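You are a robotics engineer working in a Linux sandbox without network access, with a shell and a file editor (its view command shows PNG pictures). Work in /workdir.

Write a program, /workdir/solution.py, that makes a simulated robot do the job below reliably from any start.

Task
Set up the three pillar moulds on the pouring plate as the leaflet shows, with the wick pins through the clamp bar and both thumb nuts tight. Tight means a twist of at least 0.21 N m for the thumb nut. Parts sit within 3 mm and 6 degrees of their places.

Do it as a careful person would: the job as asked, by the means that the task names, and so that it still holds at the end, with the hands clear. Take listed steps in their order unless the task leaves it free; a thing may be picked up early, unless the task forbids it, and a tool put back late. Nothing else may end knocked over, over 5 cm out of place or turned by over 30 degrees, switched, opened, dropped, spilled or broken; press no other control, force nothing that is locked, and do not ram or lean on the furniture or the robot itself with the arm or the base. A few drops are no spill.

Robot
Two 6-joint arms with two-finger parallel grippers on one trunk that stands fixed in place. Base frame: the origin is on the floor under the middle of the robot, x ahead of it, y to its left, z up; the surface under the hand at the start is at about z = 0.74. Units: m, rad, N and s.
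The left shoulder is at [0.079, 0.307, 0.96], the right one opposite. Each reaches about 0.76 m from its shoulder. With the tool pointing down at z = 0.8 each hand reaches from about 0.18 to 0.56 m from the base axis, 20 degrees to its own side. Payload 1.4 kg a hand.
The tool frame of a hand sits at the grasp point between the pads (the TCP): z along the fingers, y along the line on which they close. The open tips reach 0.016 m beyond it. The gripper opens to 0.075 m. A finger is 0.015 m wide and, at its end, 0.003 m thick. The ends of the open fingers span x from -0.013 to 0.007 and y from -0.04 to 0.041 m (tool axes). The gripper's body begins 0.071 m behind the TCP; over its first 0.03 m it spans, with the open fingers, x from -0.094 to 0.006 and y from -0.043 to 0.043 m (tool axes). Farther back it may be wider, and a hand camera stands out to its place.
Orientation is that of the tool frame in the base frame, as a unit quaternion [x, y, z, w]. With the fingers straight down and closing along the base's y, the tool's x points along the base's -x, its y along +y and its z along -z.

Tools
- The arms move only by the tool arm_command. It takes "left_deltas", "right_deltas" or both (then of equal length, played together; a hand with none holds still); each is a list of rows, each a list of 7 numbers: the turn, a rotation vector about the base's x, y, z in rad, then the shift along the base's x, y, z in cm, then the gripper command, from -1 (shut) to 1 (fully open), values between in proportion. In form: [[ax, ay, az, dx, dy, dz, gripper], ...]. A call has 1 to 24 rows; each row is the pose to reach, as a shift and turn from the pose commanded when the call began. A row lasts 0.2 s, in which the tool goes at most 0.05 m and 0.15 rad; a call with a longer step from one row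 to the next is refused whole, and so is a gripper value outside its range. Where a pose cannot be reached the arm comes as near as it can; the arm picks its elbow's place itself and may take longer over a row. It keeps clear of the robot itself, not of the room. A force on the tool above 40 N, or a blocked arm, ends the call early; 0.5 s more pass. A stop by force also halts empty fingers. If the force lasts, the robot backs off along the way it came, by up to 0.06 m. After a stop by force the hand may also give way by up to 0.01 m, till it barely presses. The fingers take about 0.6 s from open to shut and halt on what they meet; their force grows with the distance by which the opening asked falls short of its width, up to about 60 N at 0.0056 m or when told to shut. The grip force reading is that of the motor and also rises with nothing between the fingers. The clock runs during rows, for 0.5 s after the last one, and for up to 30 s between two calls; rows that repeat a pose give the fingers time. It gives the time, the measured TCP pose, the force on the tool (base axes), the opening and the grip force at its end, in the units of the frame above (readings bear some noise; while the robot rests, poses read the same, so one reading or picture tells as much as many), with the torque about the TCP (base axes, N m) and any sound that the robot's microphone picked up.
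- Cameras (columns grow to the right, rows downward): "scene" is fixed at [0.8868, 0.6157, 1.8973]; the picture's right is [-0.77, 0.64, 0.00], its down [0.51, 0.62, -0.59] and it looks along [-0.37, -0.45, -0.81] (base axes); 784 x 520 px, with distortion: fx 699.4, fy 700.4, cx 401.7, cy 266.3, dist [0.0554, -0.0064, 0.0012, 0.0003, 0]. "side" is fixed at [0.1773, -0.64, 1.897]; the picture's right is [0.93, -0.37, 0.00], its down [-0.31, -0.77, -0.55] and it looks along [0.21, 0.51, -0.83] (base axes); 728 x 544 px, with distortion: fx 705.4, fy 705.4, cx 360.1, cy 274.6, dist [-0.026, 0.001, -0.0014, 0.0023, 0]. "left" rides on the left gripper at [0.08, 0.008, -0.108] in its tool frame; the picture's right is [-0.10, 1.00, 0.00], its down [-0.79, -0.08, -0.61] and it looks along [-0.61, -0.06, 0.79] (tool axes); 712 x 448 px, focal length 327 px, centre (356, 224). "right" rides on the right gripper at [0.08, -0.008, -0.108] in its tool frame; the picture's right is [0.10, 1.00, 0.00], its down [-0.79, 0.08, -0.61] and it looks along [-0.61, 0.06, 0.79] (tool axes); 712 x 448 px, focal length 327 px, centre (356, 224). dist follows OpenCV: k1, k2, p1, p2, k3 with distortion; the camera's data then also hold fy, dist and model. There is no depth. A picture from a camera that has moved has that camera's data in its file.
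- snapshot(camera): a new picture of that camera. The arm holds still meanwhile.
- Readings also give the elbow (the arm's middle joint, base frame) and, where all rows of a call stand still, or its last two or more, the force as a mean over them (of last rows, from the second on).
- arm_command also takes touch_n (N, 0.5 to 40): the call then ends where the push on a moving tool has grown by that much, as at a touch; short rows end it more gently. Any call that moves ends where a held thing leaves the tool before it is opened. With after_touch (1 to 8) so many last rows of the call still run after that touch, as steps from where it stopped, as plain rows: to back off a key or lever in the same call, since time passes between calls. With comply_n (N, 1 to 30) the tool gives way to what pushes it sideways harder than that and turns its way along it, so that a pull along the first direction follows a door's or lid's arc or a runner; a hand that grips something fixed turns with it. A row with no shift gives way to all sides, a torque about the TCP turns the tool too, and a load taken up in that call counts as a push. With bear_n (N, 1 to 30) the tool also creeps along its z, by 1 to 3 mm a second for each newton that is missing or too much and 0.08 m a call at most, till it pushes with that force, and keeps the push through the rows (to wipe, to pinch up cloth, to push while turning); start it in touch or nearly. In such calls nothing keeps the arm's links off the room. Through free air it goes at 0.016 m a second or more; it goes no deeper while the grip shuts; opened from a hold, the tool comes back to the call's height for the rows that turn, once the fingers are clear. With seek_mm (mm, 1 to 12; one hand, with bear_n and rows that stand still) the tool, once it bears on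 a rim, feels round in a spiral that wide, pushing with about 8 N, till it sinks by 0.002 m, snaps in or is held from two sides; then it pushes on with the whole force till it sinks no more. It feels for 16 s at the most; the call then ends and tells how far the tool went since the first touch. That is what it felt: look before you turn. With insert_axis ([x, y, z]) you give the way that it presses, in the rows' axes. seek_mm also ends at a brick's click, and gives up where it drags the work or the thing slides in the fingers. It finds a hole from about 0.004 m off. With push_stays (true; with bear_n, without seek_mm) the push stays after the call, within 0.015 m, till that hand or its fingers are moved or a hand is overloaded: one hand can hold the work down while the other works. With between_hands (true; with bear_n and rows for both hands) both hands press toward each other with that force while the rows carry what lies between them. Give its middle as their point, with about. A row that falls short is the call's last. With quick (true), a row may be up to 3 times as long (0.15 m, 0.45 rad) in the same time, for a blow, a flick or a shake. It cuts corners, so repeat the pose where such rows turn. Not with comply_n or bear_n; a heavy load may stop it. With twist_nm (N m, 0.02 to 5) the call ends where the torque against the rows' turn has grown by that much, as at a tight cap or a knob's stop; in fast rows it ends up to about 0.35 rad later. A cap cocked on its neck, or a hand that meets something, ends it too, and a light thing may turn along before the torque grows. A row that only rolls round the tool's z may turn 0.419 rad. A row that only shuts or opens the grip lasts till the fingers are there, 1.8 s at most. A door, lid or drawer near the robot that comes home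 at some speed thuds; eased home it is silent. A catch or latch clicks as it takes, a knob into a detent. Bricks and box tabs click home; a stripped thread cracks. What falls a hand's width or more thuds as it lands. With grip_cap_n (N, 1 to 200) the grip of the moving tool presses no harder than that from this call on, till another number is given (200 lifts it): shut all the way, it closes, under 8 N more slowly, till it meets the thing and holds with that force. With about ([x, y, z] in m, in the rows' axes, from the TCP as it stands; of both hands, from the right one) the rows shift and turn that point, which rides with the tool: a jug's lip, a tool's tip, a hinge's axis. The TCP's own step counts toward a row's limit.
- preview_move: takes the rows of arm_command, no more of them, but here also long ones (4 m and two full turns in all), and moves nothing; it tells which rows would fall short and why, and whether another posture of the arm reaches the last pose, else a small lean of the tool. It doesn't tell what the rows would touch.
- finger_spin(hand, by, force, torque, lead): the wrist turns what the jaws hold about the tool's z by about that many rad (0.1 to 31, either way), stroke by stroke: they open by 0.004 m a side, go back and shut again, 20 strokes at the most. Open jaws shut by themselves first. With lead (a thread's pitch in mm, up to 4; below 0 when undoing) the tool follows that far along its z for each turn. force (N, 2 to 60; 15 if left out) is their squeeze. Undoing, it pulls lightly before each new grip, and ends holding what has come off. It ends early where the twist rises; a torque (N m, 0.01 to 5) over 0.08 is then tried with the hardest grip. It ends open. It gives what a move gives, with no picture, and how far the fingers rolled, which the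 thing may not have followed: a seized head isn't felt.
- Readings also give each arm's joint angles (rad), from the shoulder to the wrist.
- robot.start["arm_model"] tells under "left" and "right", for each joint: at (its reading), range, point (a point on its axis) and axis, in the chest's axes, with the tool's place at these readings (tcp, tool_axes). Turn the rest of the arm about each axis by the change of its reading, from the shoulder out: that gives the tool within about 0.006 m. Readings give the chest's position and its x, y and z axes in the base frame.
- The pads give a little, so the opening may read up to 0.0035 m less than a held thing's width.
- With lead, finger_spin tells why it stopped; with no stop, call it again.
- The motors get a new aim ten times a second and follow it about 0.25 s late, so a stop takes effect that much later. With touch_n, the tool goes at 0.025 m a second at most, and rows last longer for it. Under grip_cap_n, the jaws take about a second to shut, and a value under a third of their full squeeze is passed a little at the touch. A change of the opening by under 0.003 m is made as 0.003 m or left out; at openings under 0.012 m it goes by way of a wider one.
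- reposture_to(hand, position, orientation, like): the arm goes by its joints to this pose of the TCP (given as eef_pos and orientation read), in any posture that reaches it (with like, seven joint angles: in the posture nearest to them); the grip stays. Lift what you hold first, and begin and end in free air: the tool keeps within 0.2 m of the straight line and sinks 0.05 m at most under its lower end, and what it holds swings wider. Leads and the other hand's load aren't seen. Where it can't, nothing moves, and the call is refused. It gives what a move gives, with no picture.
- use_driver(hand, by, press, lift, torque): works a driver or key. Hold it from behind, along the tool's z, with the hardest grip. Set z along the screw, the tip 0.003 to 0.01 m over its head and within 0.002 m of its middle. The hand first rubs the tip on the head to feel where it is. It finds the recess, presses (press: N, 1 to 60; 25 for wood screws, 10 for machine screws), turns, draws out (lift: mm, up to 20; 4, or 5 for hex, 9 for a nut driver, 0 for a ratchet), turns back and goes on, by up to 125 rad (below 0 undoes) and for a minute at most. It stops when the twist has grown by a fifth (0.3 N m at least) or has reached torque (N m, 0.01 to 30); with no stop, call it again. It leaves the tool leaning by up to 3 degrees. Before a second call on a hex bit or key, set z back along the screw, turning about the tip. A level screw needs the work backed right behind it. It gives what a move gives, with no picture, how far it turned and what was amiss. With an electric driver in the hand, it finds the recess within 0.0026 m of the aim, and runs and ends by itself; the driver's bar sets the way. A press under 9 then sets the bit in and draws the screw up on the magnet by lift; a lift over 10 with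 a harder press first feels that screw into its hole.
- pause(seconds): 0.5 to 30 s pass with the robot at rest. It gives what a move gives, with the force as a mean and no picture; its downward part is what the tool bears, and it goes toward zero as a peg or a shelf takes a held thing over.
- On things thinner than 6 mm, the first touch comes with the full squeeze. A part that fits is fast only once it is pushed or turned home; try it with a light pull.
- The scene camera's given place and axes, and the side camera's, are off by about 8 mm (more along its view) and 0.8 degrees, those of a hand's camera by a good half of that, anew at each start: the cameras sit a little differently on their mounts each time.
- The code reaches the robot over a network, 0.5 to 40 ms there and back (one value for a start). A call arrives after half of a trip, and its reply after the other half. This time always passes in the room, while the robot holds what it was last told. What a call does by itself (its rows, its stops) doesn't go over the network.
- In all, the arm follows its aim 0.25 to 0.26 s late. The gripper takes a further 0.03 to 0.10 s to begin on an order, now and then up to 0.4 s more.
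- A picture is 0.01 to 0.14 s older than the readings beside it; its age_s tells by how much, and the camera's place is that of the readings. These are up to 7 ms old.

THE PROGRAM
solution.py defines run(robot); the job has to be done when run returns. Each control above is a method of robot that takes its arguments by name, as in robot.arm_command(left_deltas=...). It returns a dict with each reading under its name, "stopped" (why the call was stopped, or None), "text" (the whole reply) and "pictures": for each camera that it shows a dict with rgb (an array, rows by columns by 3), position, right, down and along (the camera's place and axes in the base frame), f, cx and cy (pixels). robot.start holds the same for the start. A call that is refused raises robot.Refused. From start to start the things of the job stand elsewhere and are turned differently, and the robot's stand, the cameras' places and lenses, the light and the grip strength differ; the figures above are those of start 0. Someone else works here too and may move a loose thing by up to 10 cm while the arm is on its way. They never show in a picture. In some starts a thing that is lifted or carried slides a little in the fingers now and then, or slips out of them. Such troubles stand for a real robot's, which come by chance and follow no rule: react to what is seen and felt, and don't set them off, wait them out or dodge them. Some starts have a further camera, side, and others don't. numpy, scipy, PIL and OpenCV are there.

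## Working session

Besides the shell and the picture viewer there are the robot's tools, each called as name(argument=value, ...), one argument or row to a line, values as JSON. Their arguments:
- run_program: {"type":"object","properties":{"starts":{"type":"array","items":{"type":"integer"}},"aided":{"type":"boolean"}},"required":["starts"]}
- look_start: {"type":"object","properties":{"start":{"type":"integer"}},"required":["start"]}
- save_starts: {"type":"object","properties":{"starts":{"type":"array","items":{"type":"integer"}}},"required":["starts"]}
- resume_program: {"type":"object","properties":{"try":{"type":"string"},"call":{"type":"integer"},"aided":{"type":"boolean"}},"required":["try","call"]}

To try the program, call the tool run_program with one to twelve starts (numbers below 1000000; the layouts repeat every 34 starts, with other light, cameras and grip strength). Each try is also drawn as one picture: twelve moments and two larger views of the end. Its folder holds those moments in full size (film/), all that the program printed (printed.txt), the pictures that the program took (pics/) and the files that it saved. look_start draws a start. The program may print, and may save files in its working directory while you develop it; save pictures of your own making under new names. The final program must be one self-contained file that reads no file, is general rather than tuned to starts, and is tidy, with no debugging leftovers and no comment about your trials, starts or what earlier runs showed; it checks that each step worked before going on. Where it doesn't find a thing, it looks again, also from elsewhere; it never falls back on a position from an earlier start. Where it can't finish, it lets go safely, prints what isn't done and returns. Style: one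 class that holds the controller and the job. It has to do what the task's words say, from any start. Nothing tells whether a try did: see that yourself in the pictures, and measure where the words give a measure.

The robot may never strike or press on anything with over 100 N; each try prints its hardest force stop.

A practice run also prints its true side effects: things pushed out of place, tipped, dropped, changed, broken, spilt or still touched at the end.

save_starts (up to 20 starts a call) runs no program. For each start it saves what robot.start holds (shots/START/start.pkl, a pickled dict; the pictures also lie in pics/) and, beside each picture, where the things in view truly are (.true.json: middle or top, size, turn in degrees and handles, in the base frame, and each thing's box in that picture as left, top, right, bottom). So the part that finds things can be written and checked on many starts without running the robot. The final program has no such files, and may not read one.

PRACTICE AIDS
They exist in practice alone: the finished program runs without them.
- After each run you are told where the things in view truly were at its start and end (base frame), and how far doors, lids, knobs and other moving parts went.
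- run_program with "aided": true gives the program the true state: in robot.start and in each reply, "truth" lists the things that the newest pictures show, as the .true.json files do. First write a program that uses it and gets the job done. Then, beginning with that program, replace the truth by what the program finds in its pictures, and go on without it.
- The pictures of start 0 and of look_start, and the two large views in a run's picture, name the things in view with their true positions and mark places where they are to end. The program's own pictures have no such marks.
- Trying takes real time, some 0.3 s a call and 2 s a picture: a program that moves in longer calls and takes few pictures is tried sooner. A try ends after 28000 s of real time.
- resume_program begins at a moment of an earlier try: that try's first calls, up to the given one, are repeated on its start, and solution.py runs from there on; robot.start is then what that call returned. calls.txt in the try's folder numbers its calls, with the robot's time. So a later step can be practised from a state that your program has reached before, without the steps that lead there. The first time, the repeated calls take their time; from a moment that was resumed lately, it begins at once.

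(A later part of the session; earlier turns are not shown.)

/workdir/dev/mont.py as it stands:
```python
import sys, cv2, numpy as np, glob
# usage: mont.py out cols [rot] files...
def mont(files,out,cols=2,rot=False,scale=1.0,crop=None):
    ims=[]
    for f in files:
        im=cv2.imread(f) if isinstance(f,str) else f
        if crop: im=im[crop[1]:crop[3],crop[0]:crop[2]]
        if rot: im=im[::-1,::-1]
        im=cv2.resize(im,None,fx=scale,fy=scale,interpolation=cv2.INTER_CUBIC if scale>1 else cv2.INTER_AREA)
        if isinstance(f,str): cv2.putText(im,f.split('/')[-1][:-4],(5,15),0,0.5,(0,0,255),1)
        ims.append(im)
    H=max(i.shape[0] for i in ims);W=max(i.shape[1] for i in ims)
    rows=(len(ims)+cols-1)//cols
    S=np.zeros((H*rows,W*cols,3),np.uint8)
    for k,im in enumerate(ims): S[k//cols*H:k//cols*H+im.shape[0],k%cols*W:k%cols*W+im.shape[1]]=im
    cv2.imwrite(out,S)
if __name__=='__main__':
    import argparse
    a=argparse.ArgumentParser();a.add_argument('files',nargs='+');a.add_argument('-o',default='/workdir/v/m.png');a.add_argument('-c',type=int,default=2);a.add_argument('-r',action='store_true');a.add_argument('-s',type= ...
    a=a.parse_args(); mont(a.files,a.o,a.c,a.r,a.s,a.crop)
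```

run_program(
  starts=[21],
  aided=true,
)

```text
start 21: the program ran to its end; ended at 44 s after 37 calls; force stops 0; side effects: none; picture: runs/007_start21/film.png
truly, at the start (base frame, m): pouring plate middle [0.455, 0.129, 0.822], turned -89.0 degrees; hexagon seal middle [0.391, 0.358, 0.761], turned -89.0 degrees; wick pin middle [0.49, 0.45, 0.805], turned -89.0 degrees; hexagon mould tube middle [0.3, -0.104, 0.793], turned -89.0 degrees; round seal middle [0.291, 0.356, 0.761], turned -89.0 degrees; wick pin middle [0.39, 0.448, 0.805], turned -89.0 degrees; round mould tube middle [0.5, -0.1, 0.793], turned -89.0 degrees; square seal middle [0.491, 0.36, 0.761], turned -89.0 degrees; wick pin middle [0.29, 0.446, 0.805], turned -89.0 degrees; square mould tube middle [0.4, -0.102, 0.793], turned -89.0 degrees; clamp bar middle [0.305, 0.126, 0.757], turned -89.0 degrees; nylon collar middle [0.301, -0.194, 0.755], turned -89.0 degrees; nylon collar middle [0.366, -0.193, 0.755], turned -89.0 degrees; thumb nut middle [0.436, -0.191, 0.758], turned -89.0 degrees; thumb nut middle [0.506, -0.19, 0.758], turned -89.0 degrees; lavender pane middle [0.553, 0.62, 0.807], turned -90.0 degrees
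truly, at the end (base frame, m): pouring plate middle [0.455, 0.129, 0.822], turned -89.0 degrees; hexagon seal middle [0.391, 0.358, 0.761], turned -89.0 degrees; wick pin middle [0.49, 0.45, 0.805], turned -89.0 degrees; hexagon mould tube middle [0.3, -0.104, 0.793], turned -89.0 degrees; round seal middle [0.291, 0.356, 0.761], turned -89.0 degrees; wick pin middle [0.39, 0.448, 0.805], turned -89.0 degrees; round mould tube middle [0.5, -0.1, 0.793], turned -89.0 degrees; square seal middle [0.491, 0.36, 0.761], turned -89.0 degrees; wick pin middle [0.29, 0.446, 0.805], turned -89.0 degrees; square mould tube middle [0.4, -0.102, 0.793], turned -89.0 degrees; clamp bar middle [0.305, 0.126, 0.757], turned -89.0 degrees; nylon collar middle [0.301, -0.194, 0.755], turned -89.0 degrees; nylon collar middle [0.366, -0.193, 0.755], turned -89.0 degrees; thumb nut middle [0.436, -0.191, 0.758], turned -89.0 degrees; thumb nut middle [0.506, -0.19, 0.758], turned -89.0 degrees; pillar mould work board middle [0.395, 0.128, 0.745], turned -89.0 degrees
eft_mean force': [-0.12, 0.59, -0.14], 'right_mean force': [1.23, 1.62, 0.41]}
right cmd [ 0.34 -0.06  0.96] err mm [ 0.3 -0.9 -1.5] deg [-0.1  0.2 -0.2] F [-0.1, 0.9, 0.5] None {'left_mean force': [-0.45, 0.19, -0.06], 'right_mean force': [0.06, -0.19, -0.15]}
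right cmd [ 0.34 -0.06  0.96] err mm [-0.9  0.7 -2.2] deg [-0.2  0.3  0.2] F [0.8, 1.5, 0.3] None {'left_mean force': [-0.17, 0.14, -0.06], 'right_mean force': [1.68, 1.12, 0.06]}
unreachable [0.34, -0.06, 0.96] 0 -90
right cmd [ 0.34 -0.06  0.96] err mm [-0.9  0.7 -2.2] deg [-0.2  0.3  0.2] F [0.0, 0.4, 0.0] None {'left_mean force': [-0.37, 0.33, -0.19], 'right_mean force': [0.8, 0.57, 0.41]}
right cmd [ 0.34 -0.06  0.96] err mm [-0.9  0.6 -2.1] deg [-0.2  0.3  0.3] F [0.2, 1.4, 0.1] None {'left_mean force': [-0.32, -0.04, -0.29], 'right_mean force': [0.61, 0.48, 0.2]}
0.015
right cmd [ 0.34 -0.06  0.96] err mm [-0.9  0.5 -2.1] deg [-0.2  0.3  0.1] F [0.0, 0.7, -0.5] None {'left_mean force': [-0.36, 0.12, -0.23], 'right_mean force': [-0.03, -0.04, -0.12]}
0.026
right cmd [ 0.34 -0.06  0.96] err mm [-0.8  0.5 -2.1] deg [-0.2  0.3  0.1] F [0.7, 1.0, -0.1] None {'left_mean force': [-0.25, 0.08, -0.28], 'right_mean force': [0.24, 0.44, -0.06]}
0.037
right cmd [ 0.34 -0.06  0.96] err mm [-0.6  0.8 -2.1] deg [-0.1  0.3  0.1] F [0.0, 0.6, 0.7] None {'left_mean force': [-0.22, 0.1, -0.09], 'right_mean force': [0.5, 0.37, 0.04]}
0.049
right cmd [ 0.34 -0.06  0.96] err mm [-0.7  0.6 -2.3] deg [-0.1  0.3  0.1] F [-0.3, 0.6, 0.2] None {'left_mean force': [-0.41, 0.09, -0.12], 'right_mean force': [0.74, 0.77, 0.4]}
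0.06
right cmd [ 0.34 -0.06  0.96] err mm [-1.   0.3 -2.1] deg [-0.1  0.3  0.1] F [0.4, 0.9, -0.1] None {'left_mean force': [-0.32, 0.18, -0.28], 'right_mean force': [0.43, 0.62, 0.12]}
0.075
right cmd [ 0.34 -0.06  0.96] err mm [-1.   0.3 -2.1] deg [-0.1  0.3  0.1] F [-0.5, 0.4, -0.5] None {'left_mean force': [0.01, 0.24, -0.21], 'right_mean force': [0.43, 0.49, -0.05]}
right cmd [ 0.3  -0.25  0.98] err mm [ 2.5 -0.6 -0.2] deg [-0.2  0.1 -0.1] F [0.6, 0.5, -0.4] None {'left_mean force': [-0.53, 0.33, -0.22], 'right_mean force': [1.35, -0.39, 0.24]}
left cmd [0.36 0.3  1.  ] err mm [ 0.  -2.6  0.8] deg [-0.3 -0.2 -0.5] F [-0.1, -0.9, -0.1] None {'left_mean force': [-1.02, -0.35, -1.24], 'right_mean force': [0.17, 0.2, 0.15]}
left cmd [0.3  0.4  0.95] err mm [1.9 0.5 1.5] deg [-0.3 -0.6 -0.1] F [-0.8, 0.1, -0.8] None {'left_mean force': [-0.81, -0.27, -0.38], 'right_mean force': [0.69, -0.06, -0.06]}
```

```bash
cd /workdir; grep -n "reach" runs/007_start21/printed.txt | cut -c1-300; L=($(ls runs/007_start21/pics/*left.png)); python3 dev/mont.py -r -o v/m1.png ${L[@]:1:8};  L=($(ls runs/007_start21/pics/*right.png)); python3 dev/mont.py -r -o v/m2.png -s 0.7 -c 3 ${L[@]:1:8}
```

```text
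5:unreachable [0.34, -0.06, 0.96] 0 -90
12:unreachable [0.34, -0.06, 0.96] 0 -90
```

View /workdir/v/m1.png

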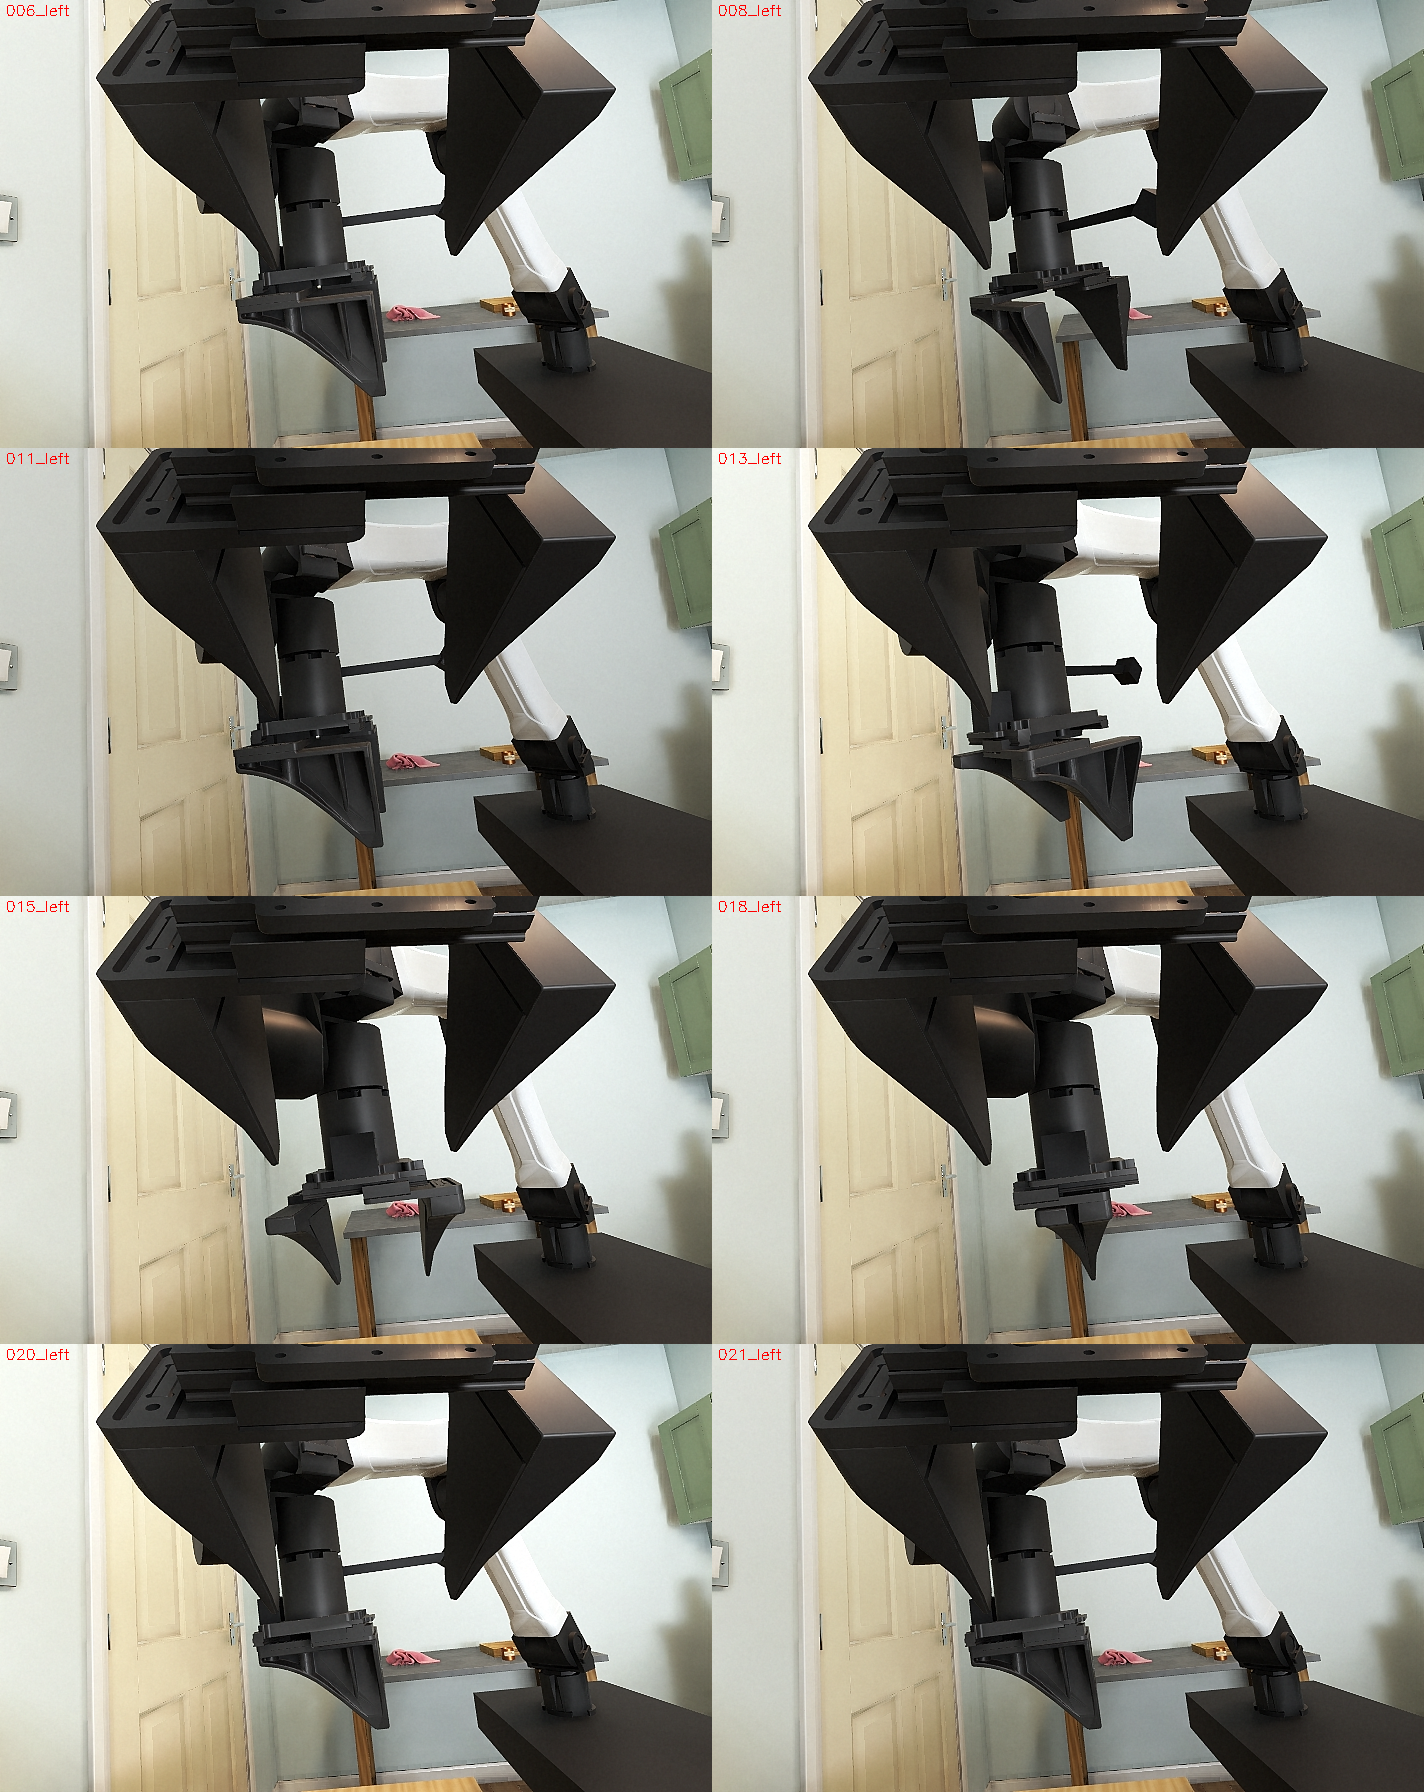

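View /workdir/v/m2.png

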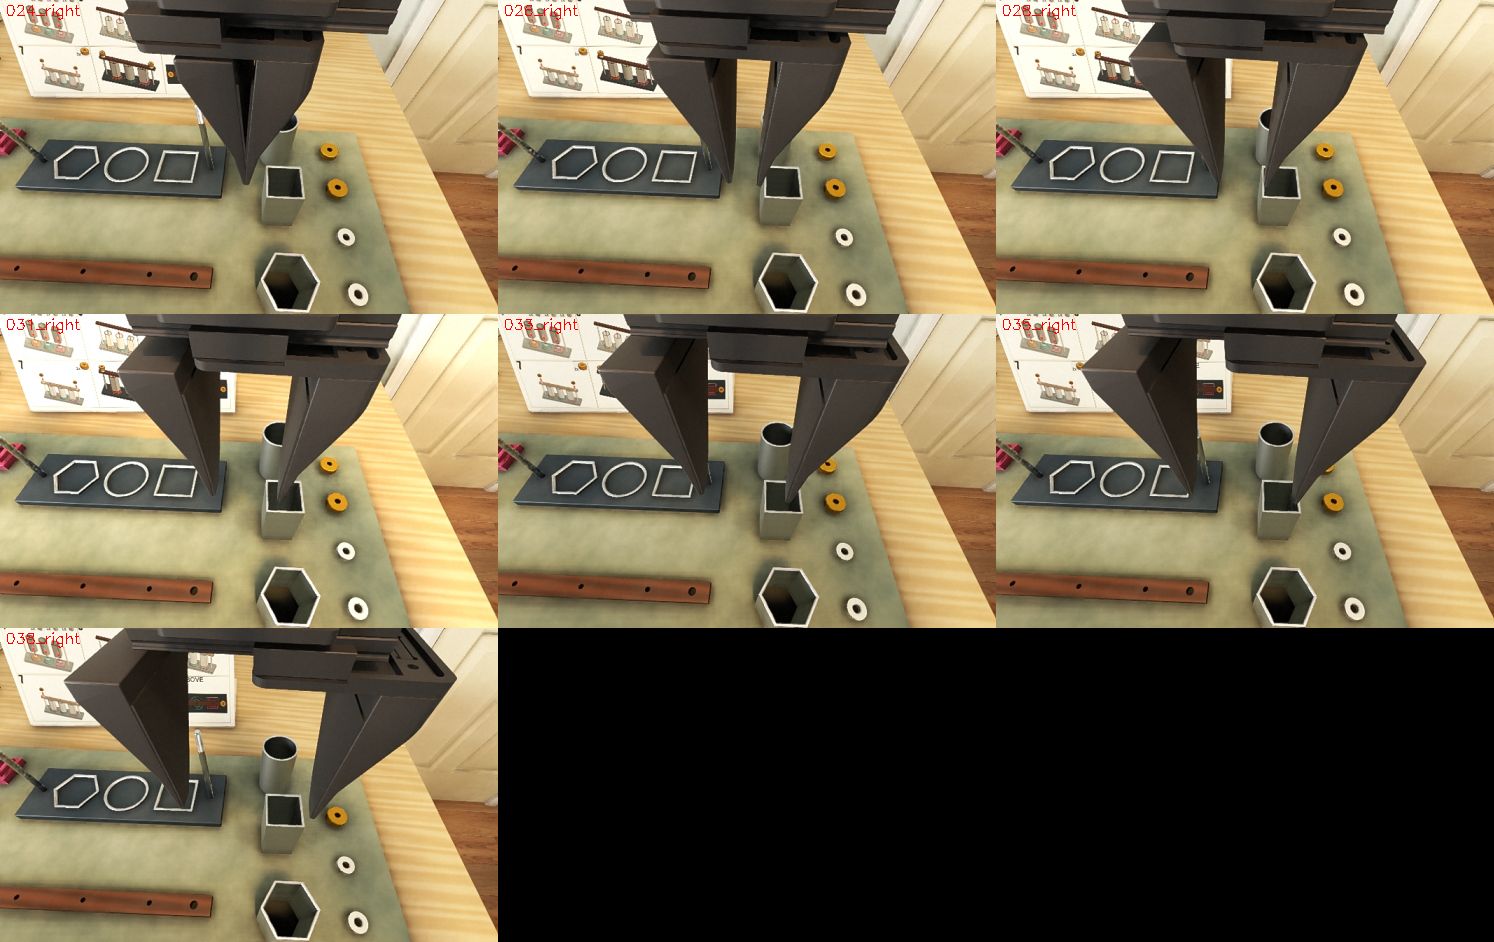

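```bash
cd /workdir; cat > dev/zoom.py <<'EOF'
import cv2, numpy as np
def zoom(f,box,s,gamma=1.0,grid=20):
    im=cv2.imread(f) if isinstance(f,str) else f
    im=(255*(im/255.)**gamma).astype(np.uint8)
    x0,y0,x1,y1=box
    z=cv2.resize(im[y0:y1,x0:x1],None,fx=s,fy=s,interpolation=cv2.INTER_CUBIC)
    if grid:
        for x in range((x0+grid-1)//grid*grid,x1,grid):
            X=int((x-x0+0.5)*s); cv2.line(z,(X,0),(X,8),(0,0,255),1); cv2.putText(z,str(x),(X-12,20),0,0.35,(0,0,255),1)
            for y in range((y0+grid-1)//grid*grid,y1,grid): cv2.circle(z,(X,int((y-y0+0.5)*s)),1,(0,0,255),-1)
        for y in range((y0+grid-1)//grid*grid,y1,grid):
            Y=int((y-y0+0.5)*s); cv2.line(z,(0,Y),(8,Y),(0,0,255),1); cv2.putText(z,str(y),(10,Y+4),0,0.35,(0,0,255),1)
    return z
EOF
python3 - <<'EOF'
import sys; sys.path.insert(0,'/workdir/dev')
from zoom import *
d='/workdir/runs/007_start21/pics/'
a=zoom(d+'011_left.png',(310,30,490,200),4,0.55); b=zoom(d+'015_left.png',(240,40,460,210),4,0.55)
c=zoom(d+'038_right.png',(50,150,640,448),2.7,0.6)
W=max(a.shape[1]+b.shape[1],c.shape[1])
top=np.hstack([a,b]); pad=lambda i: np.pad(i,((0,0),(0,W-i.shape[1]),(0,0)))
cv2.imwrite('/workdir/v/m.png',np.vstack([pad(top),pad(c)]))
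EOF
```

```text
(no output)
```

View /workdir/v/m.png

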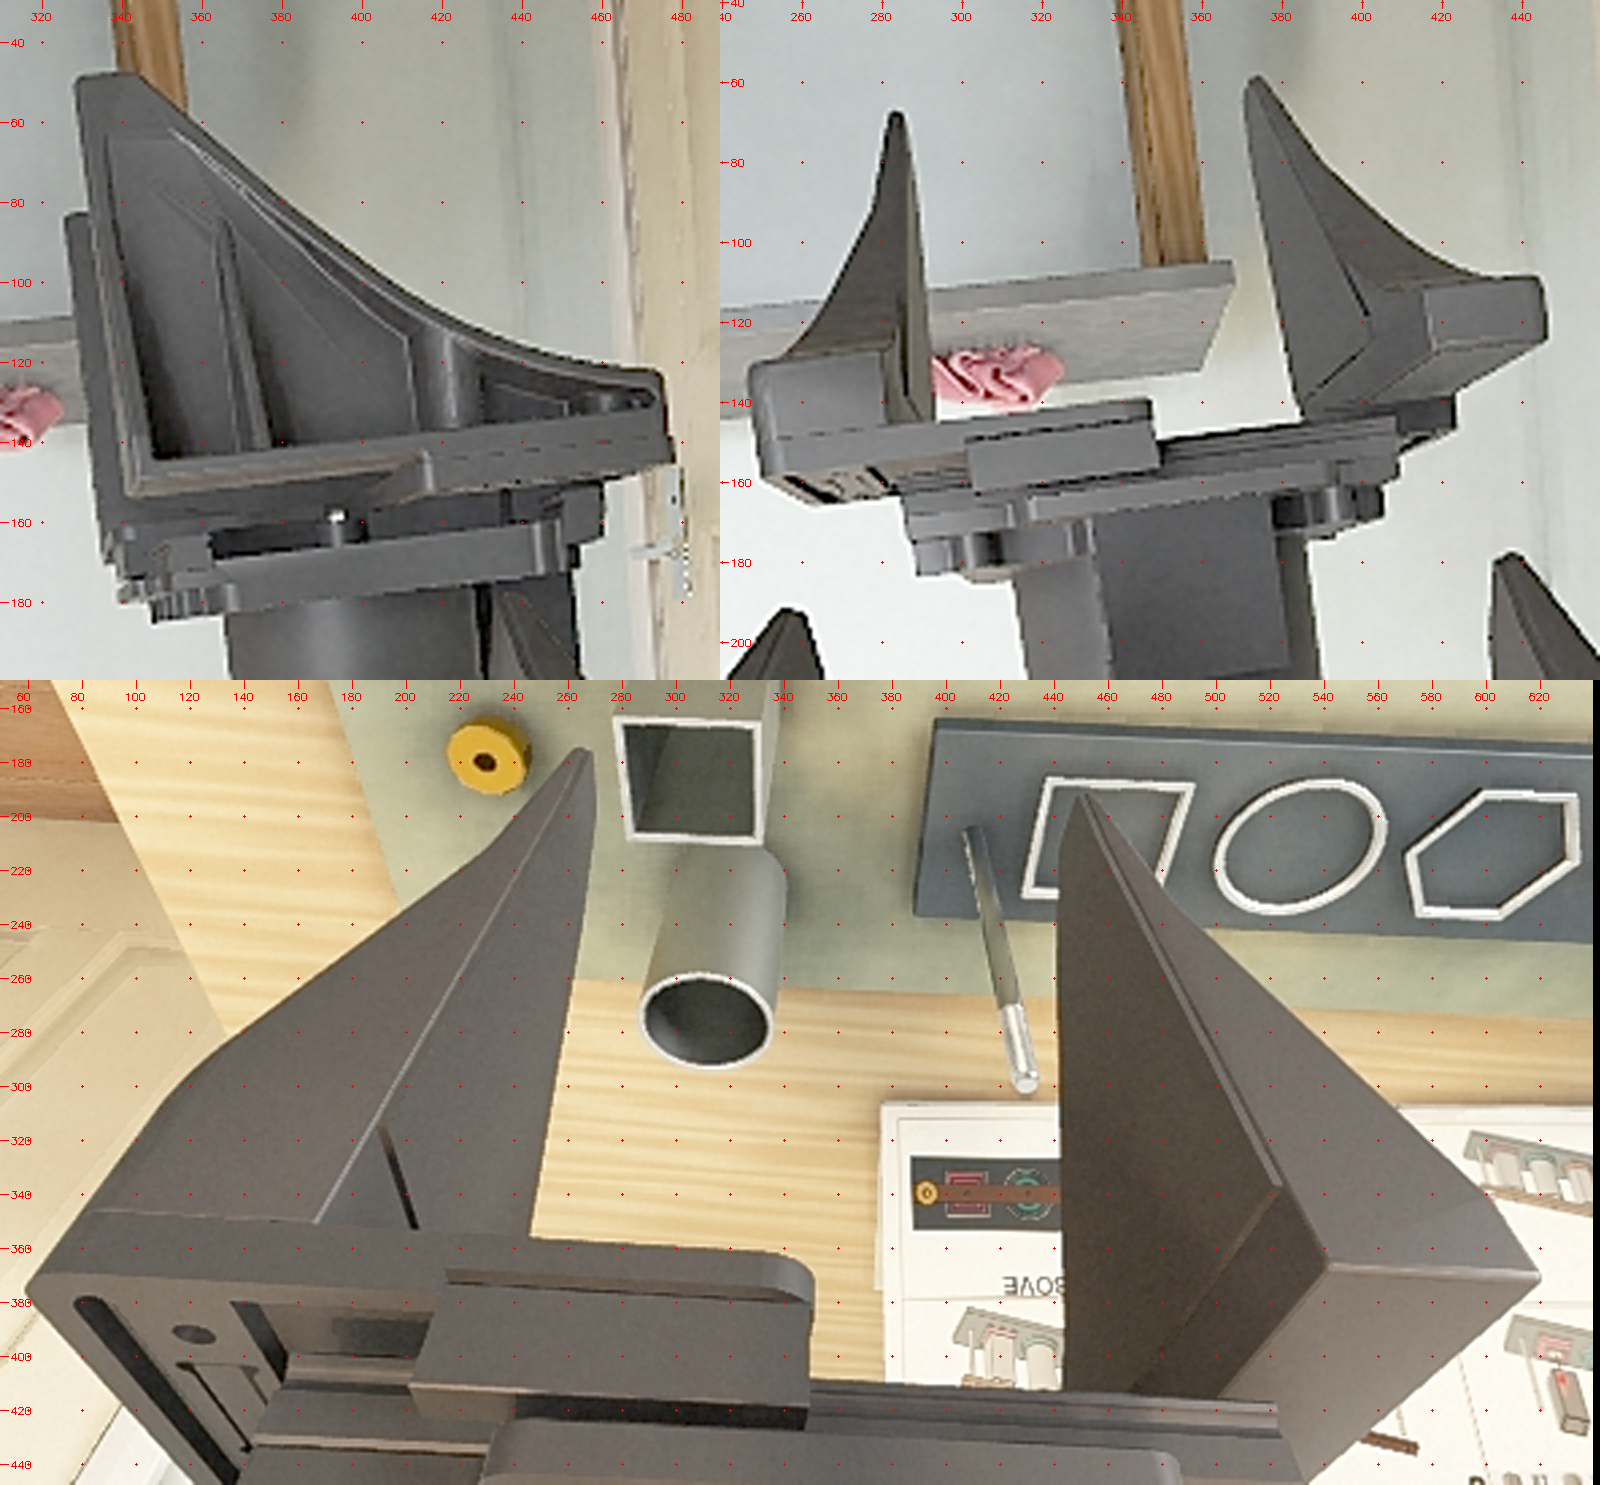

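```bash
cd /workdir; python3 - <<'EOF'
import sys; sys.path.insert(0,'/workdir/dev')
from zoom import *
d='/workdir/runs/006_start0/pics/'
def Z(n,box,s):
    im=cv2.imread(d+n+'.png')[::-1,::-1].copy(); return cv2.resize(zoom(im,box,s,0.8,0),(520,480),interpolation=cv2.INTER_AREA) if 0 else zoom(im,box,s,0.8,0)
ims=[Z('007_left',(295,240,430,365),4),Z('009_left',(288,270,423,400),4),Z('011_left',(292,262,427,387),4),
Z('037_left',(205,320,365,430),3.4),Z('056_right',(130,245,265,355),4),Z('050_right',(250,245,385,385),4),Z('058_right',(60,250,195,380),4),Z('023_left',(255,270,420,360),3.3),Z('048_right',(290,220,400,330),4.8)]
from mont import mont
mont(ims,'/workdir/v/m.png',3)
EOF
```

```text
[ WARN:0@0.346] global loadsave.cpp:275 findDecoder imread_('/workdir/runs/006_start0/pics/058_right.png'): can't open/read file: check file path/integrity
Traceback (most recent call last):
  File "<stdin>", line 7, in <module>
  File "<stdin>", line 5, in Z
TypeError: 'NoneType' object is not subscriptable
```

View /workdir/v/m.png

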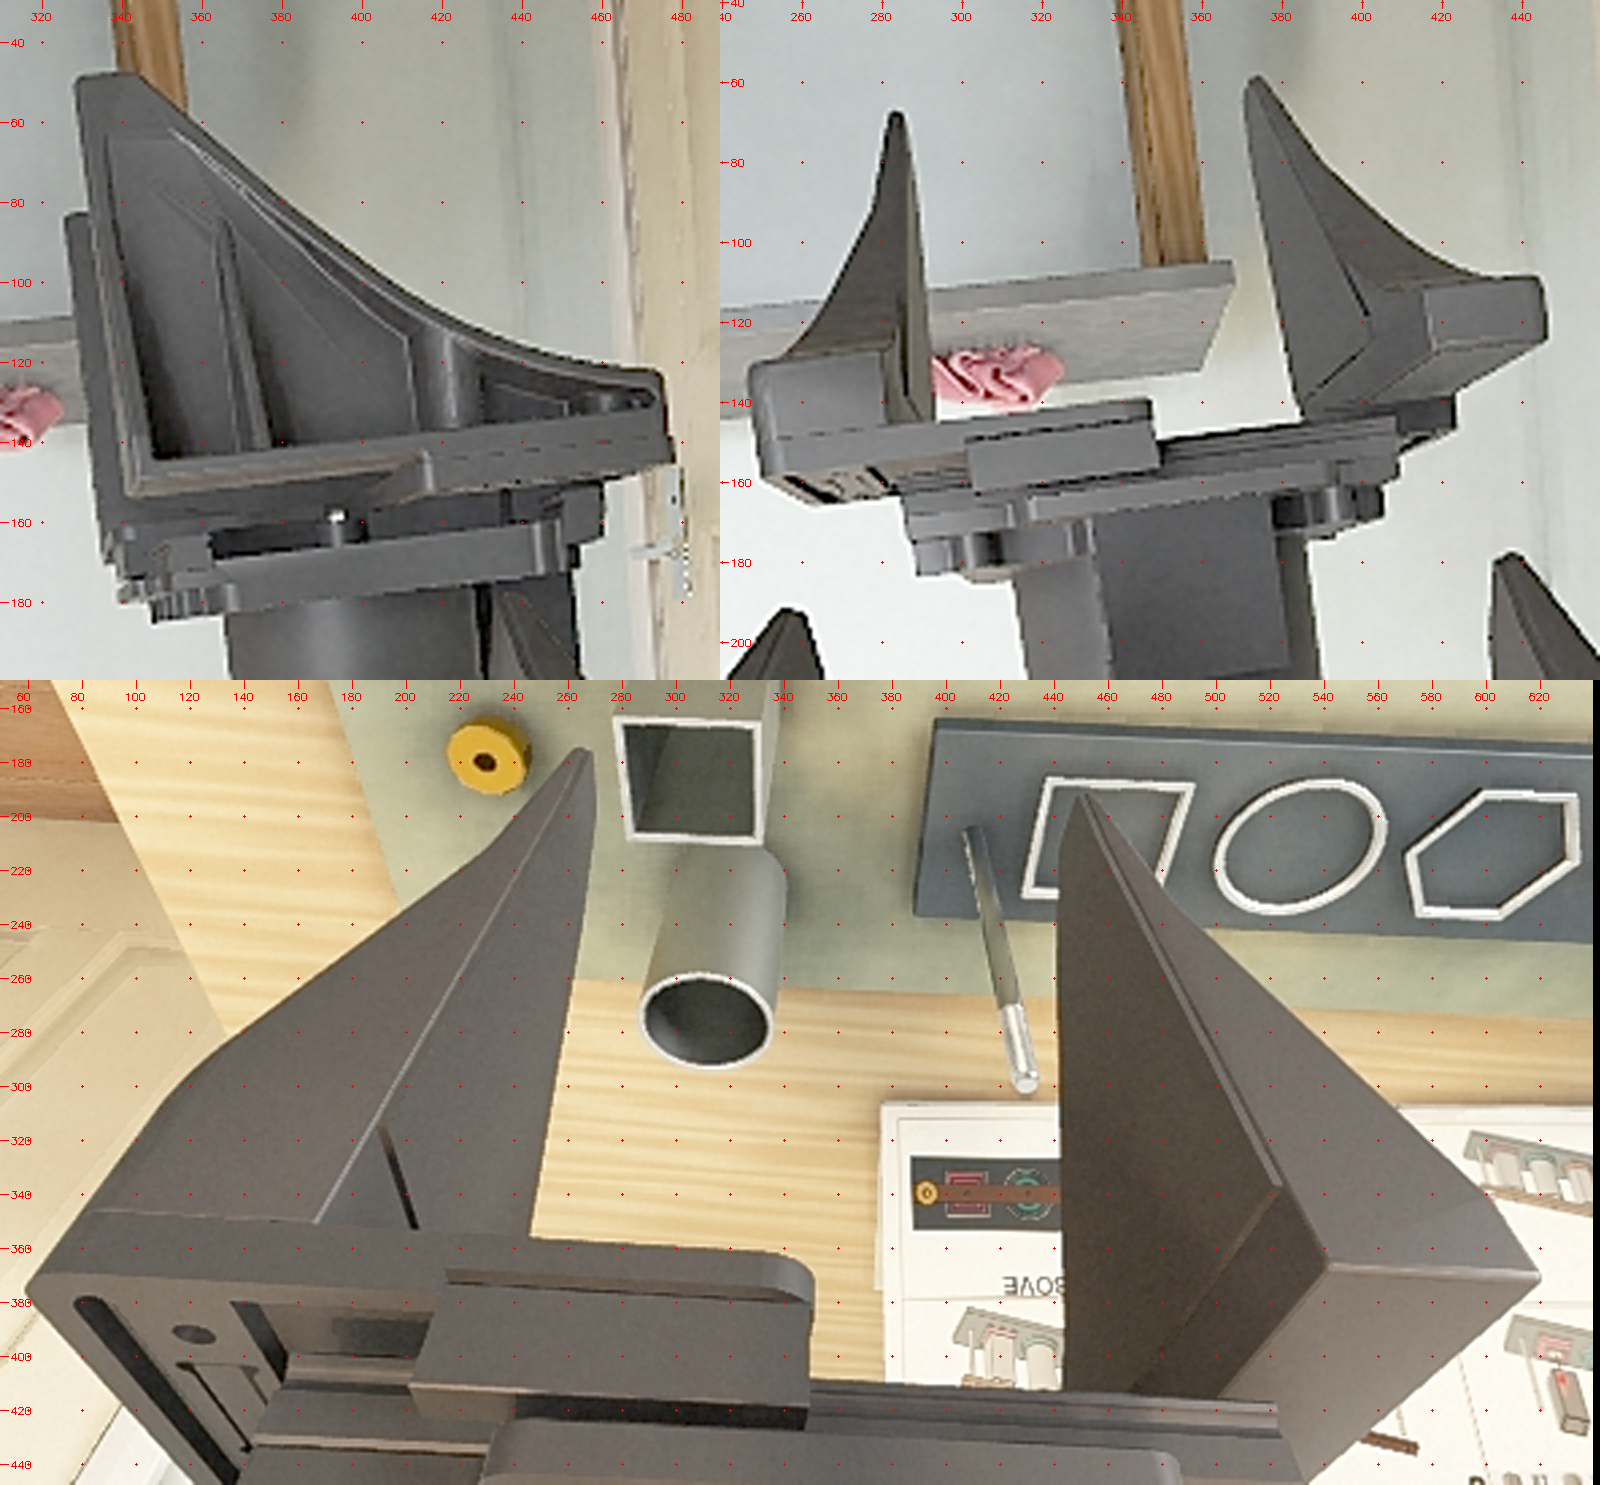

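```bash
cd /workdir; python3 - <<'EOF'
import sys; sys.path.insert(0,'/workdir/dev')
from zoom import *
d='/workdir/runs/006_start0/pics/'
def Z(n,box,s):
    im=cv2.imread(d+n+'.png')[::-1,::-1].copy(); return zoom(im,box,s,0.8,0)
ims=[Z('007_left',(295,240,430,365),4),Z('009_left',(288,270,423,400),4),Z('011_left',(292,262,427,387),4),
Z('037_left',(205,320,365,430),3.4),Z('056_right',(130,245,265,355),4),Z('050_right',(250,245,385,385),4),Z('059_right',(60,250,195,380),4),Z('023_left',(255,270,420,360),3.3),Z('048_right',(290,220,400,330),4.8)]
from mont import mont
mont(ims,'/workdir/v/m.png',3)
d='/workdir/runs/007_start21/pics/'
cv2.imwrite('/workdir/v/m1.png',zoom(d+'024_right.png',(140,160,560,448),3.5,0.6))
EOF
```

```text
(no output)
```

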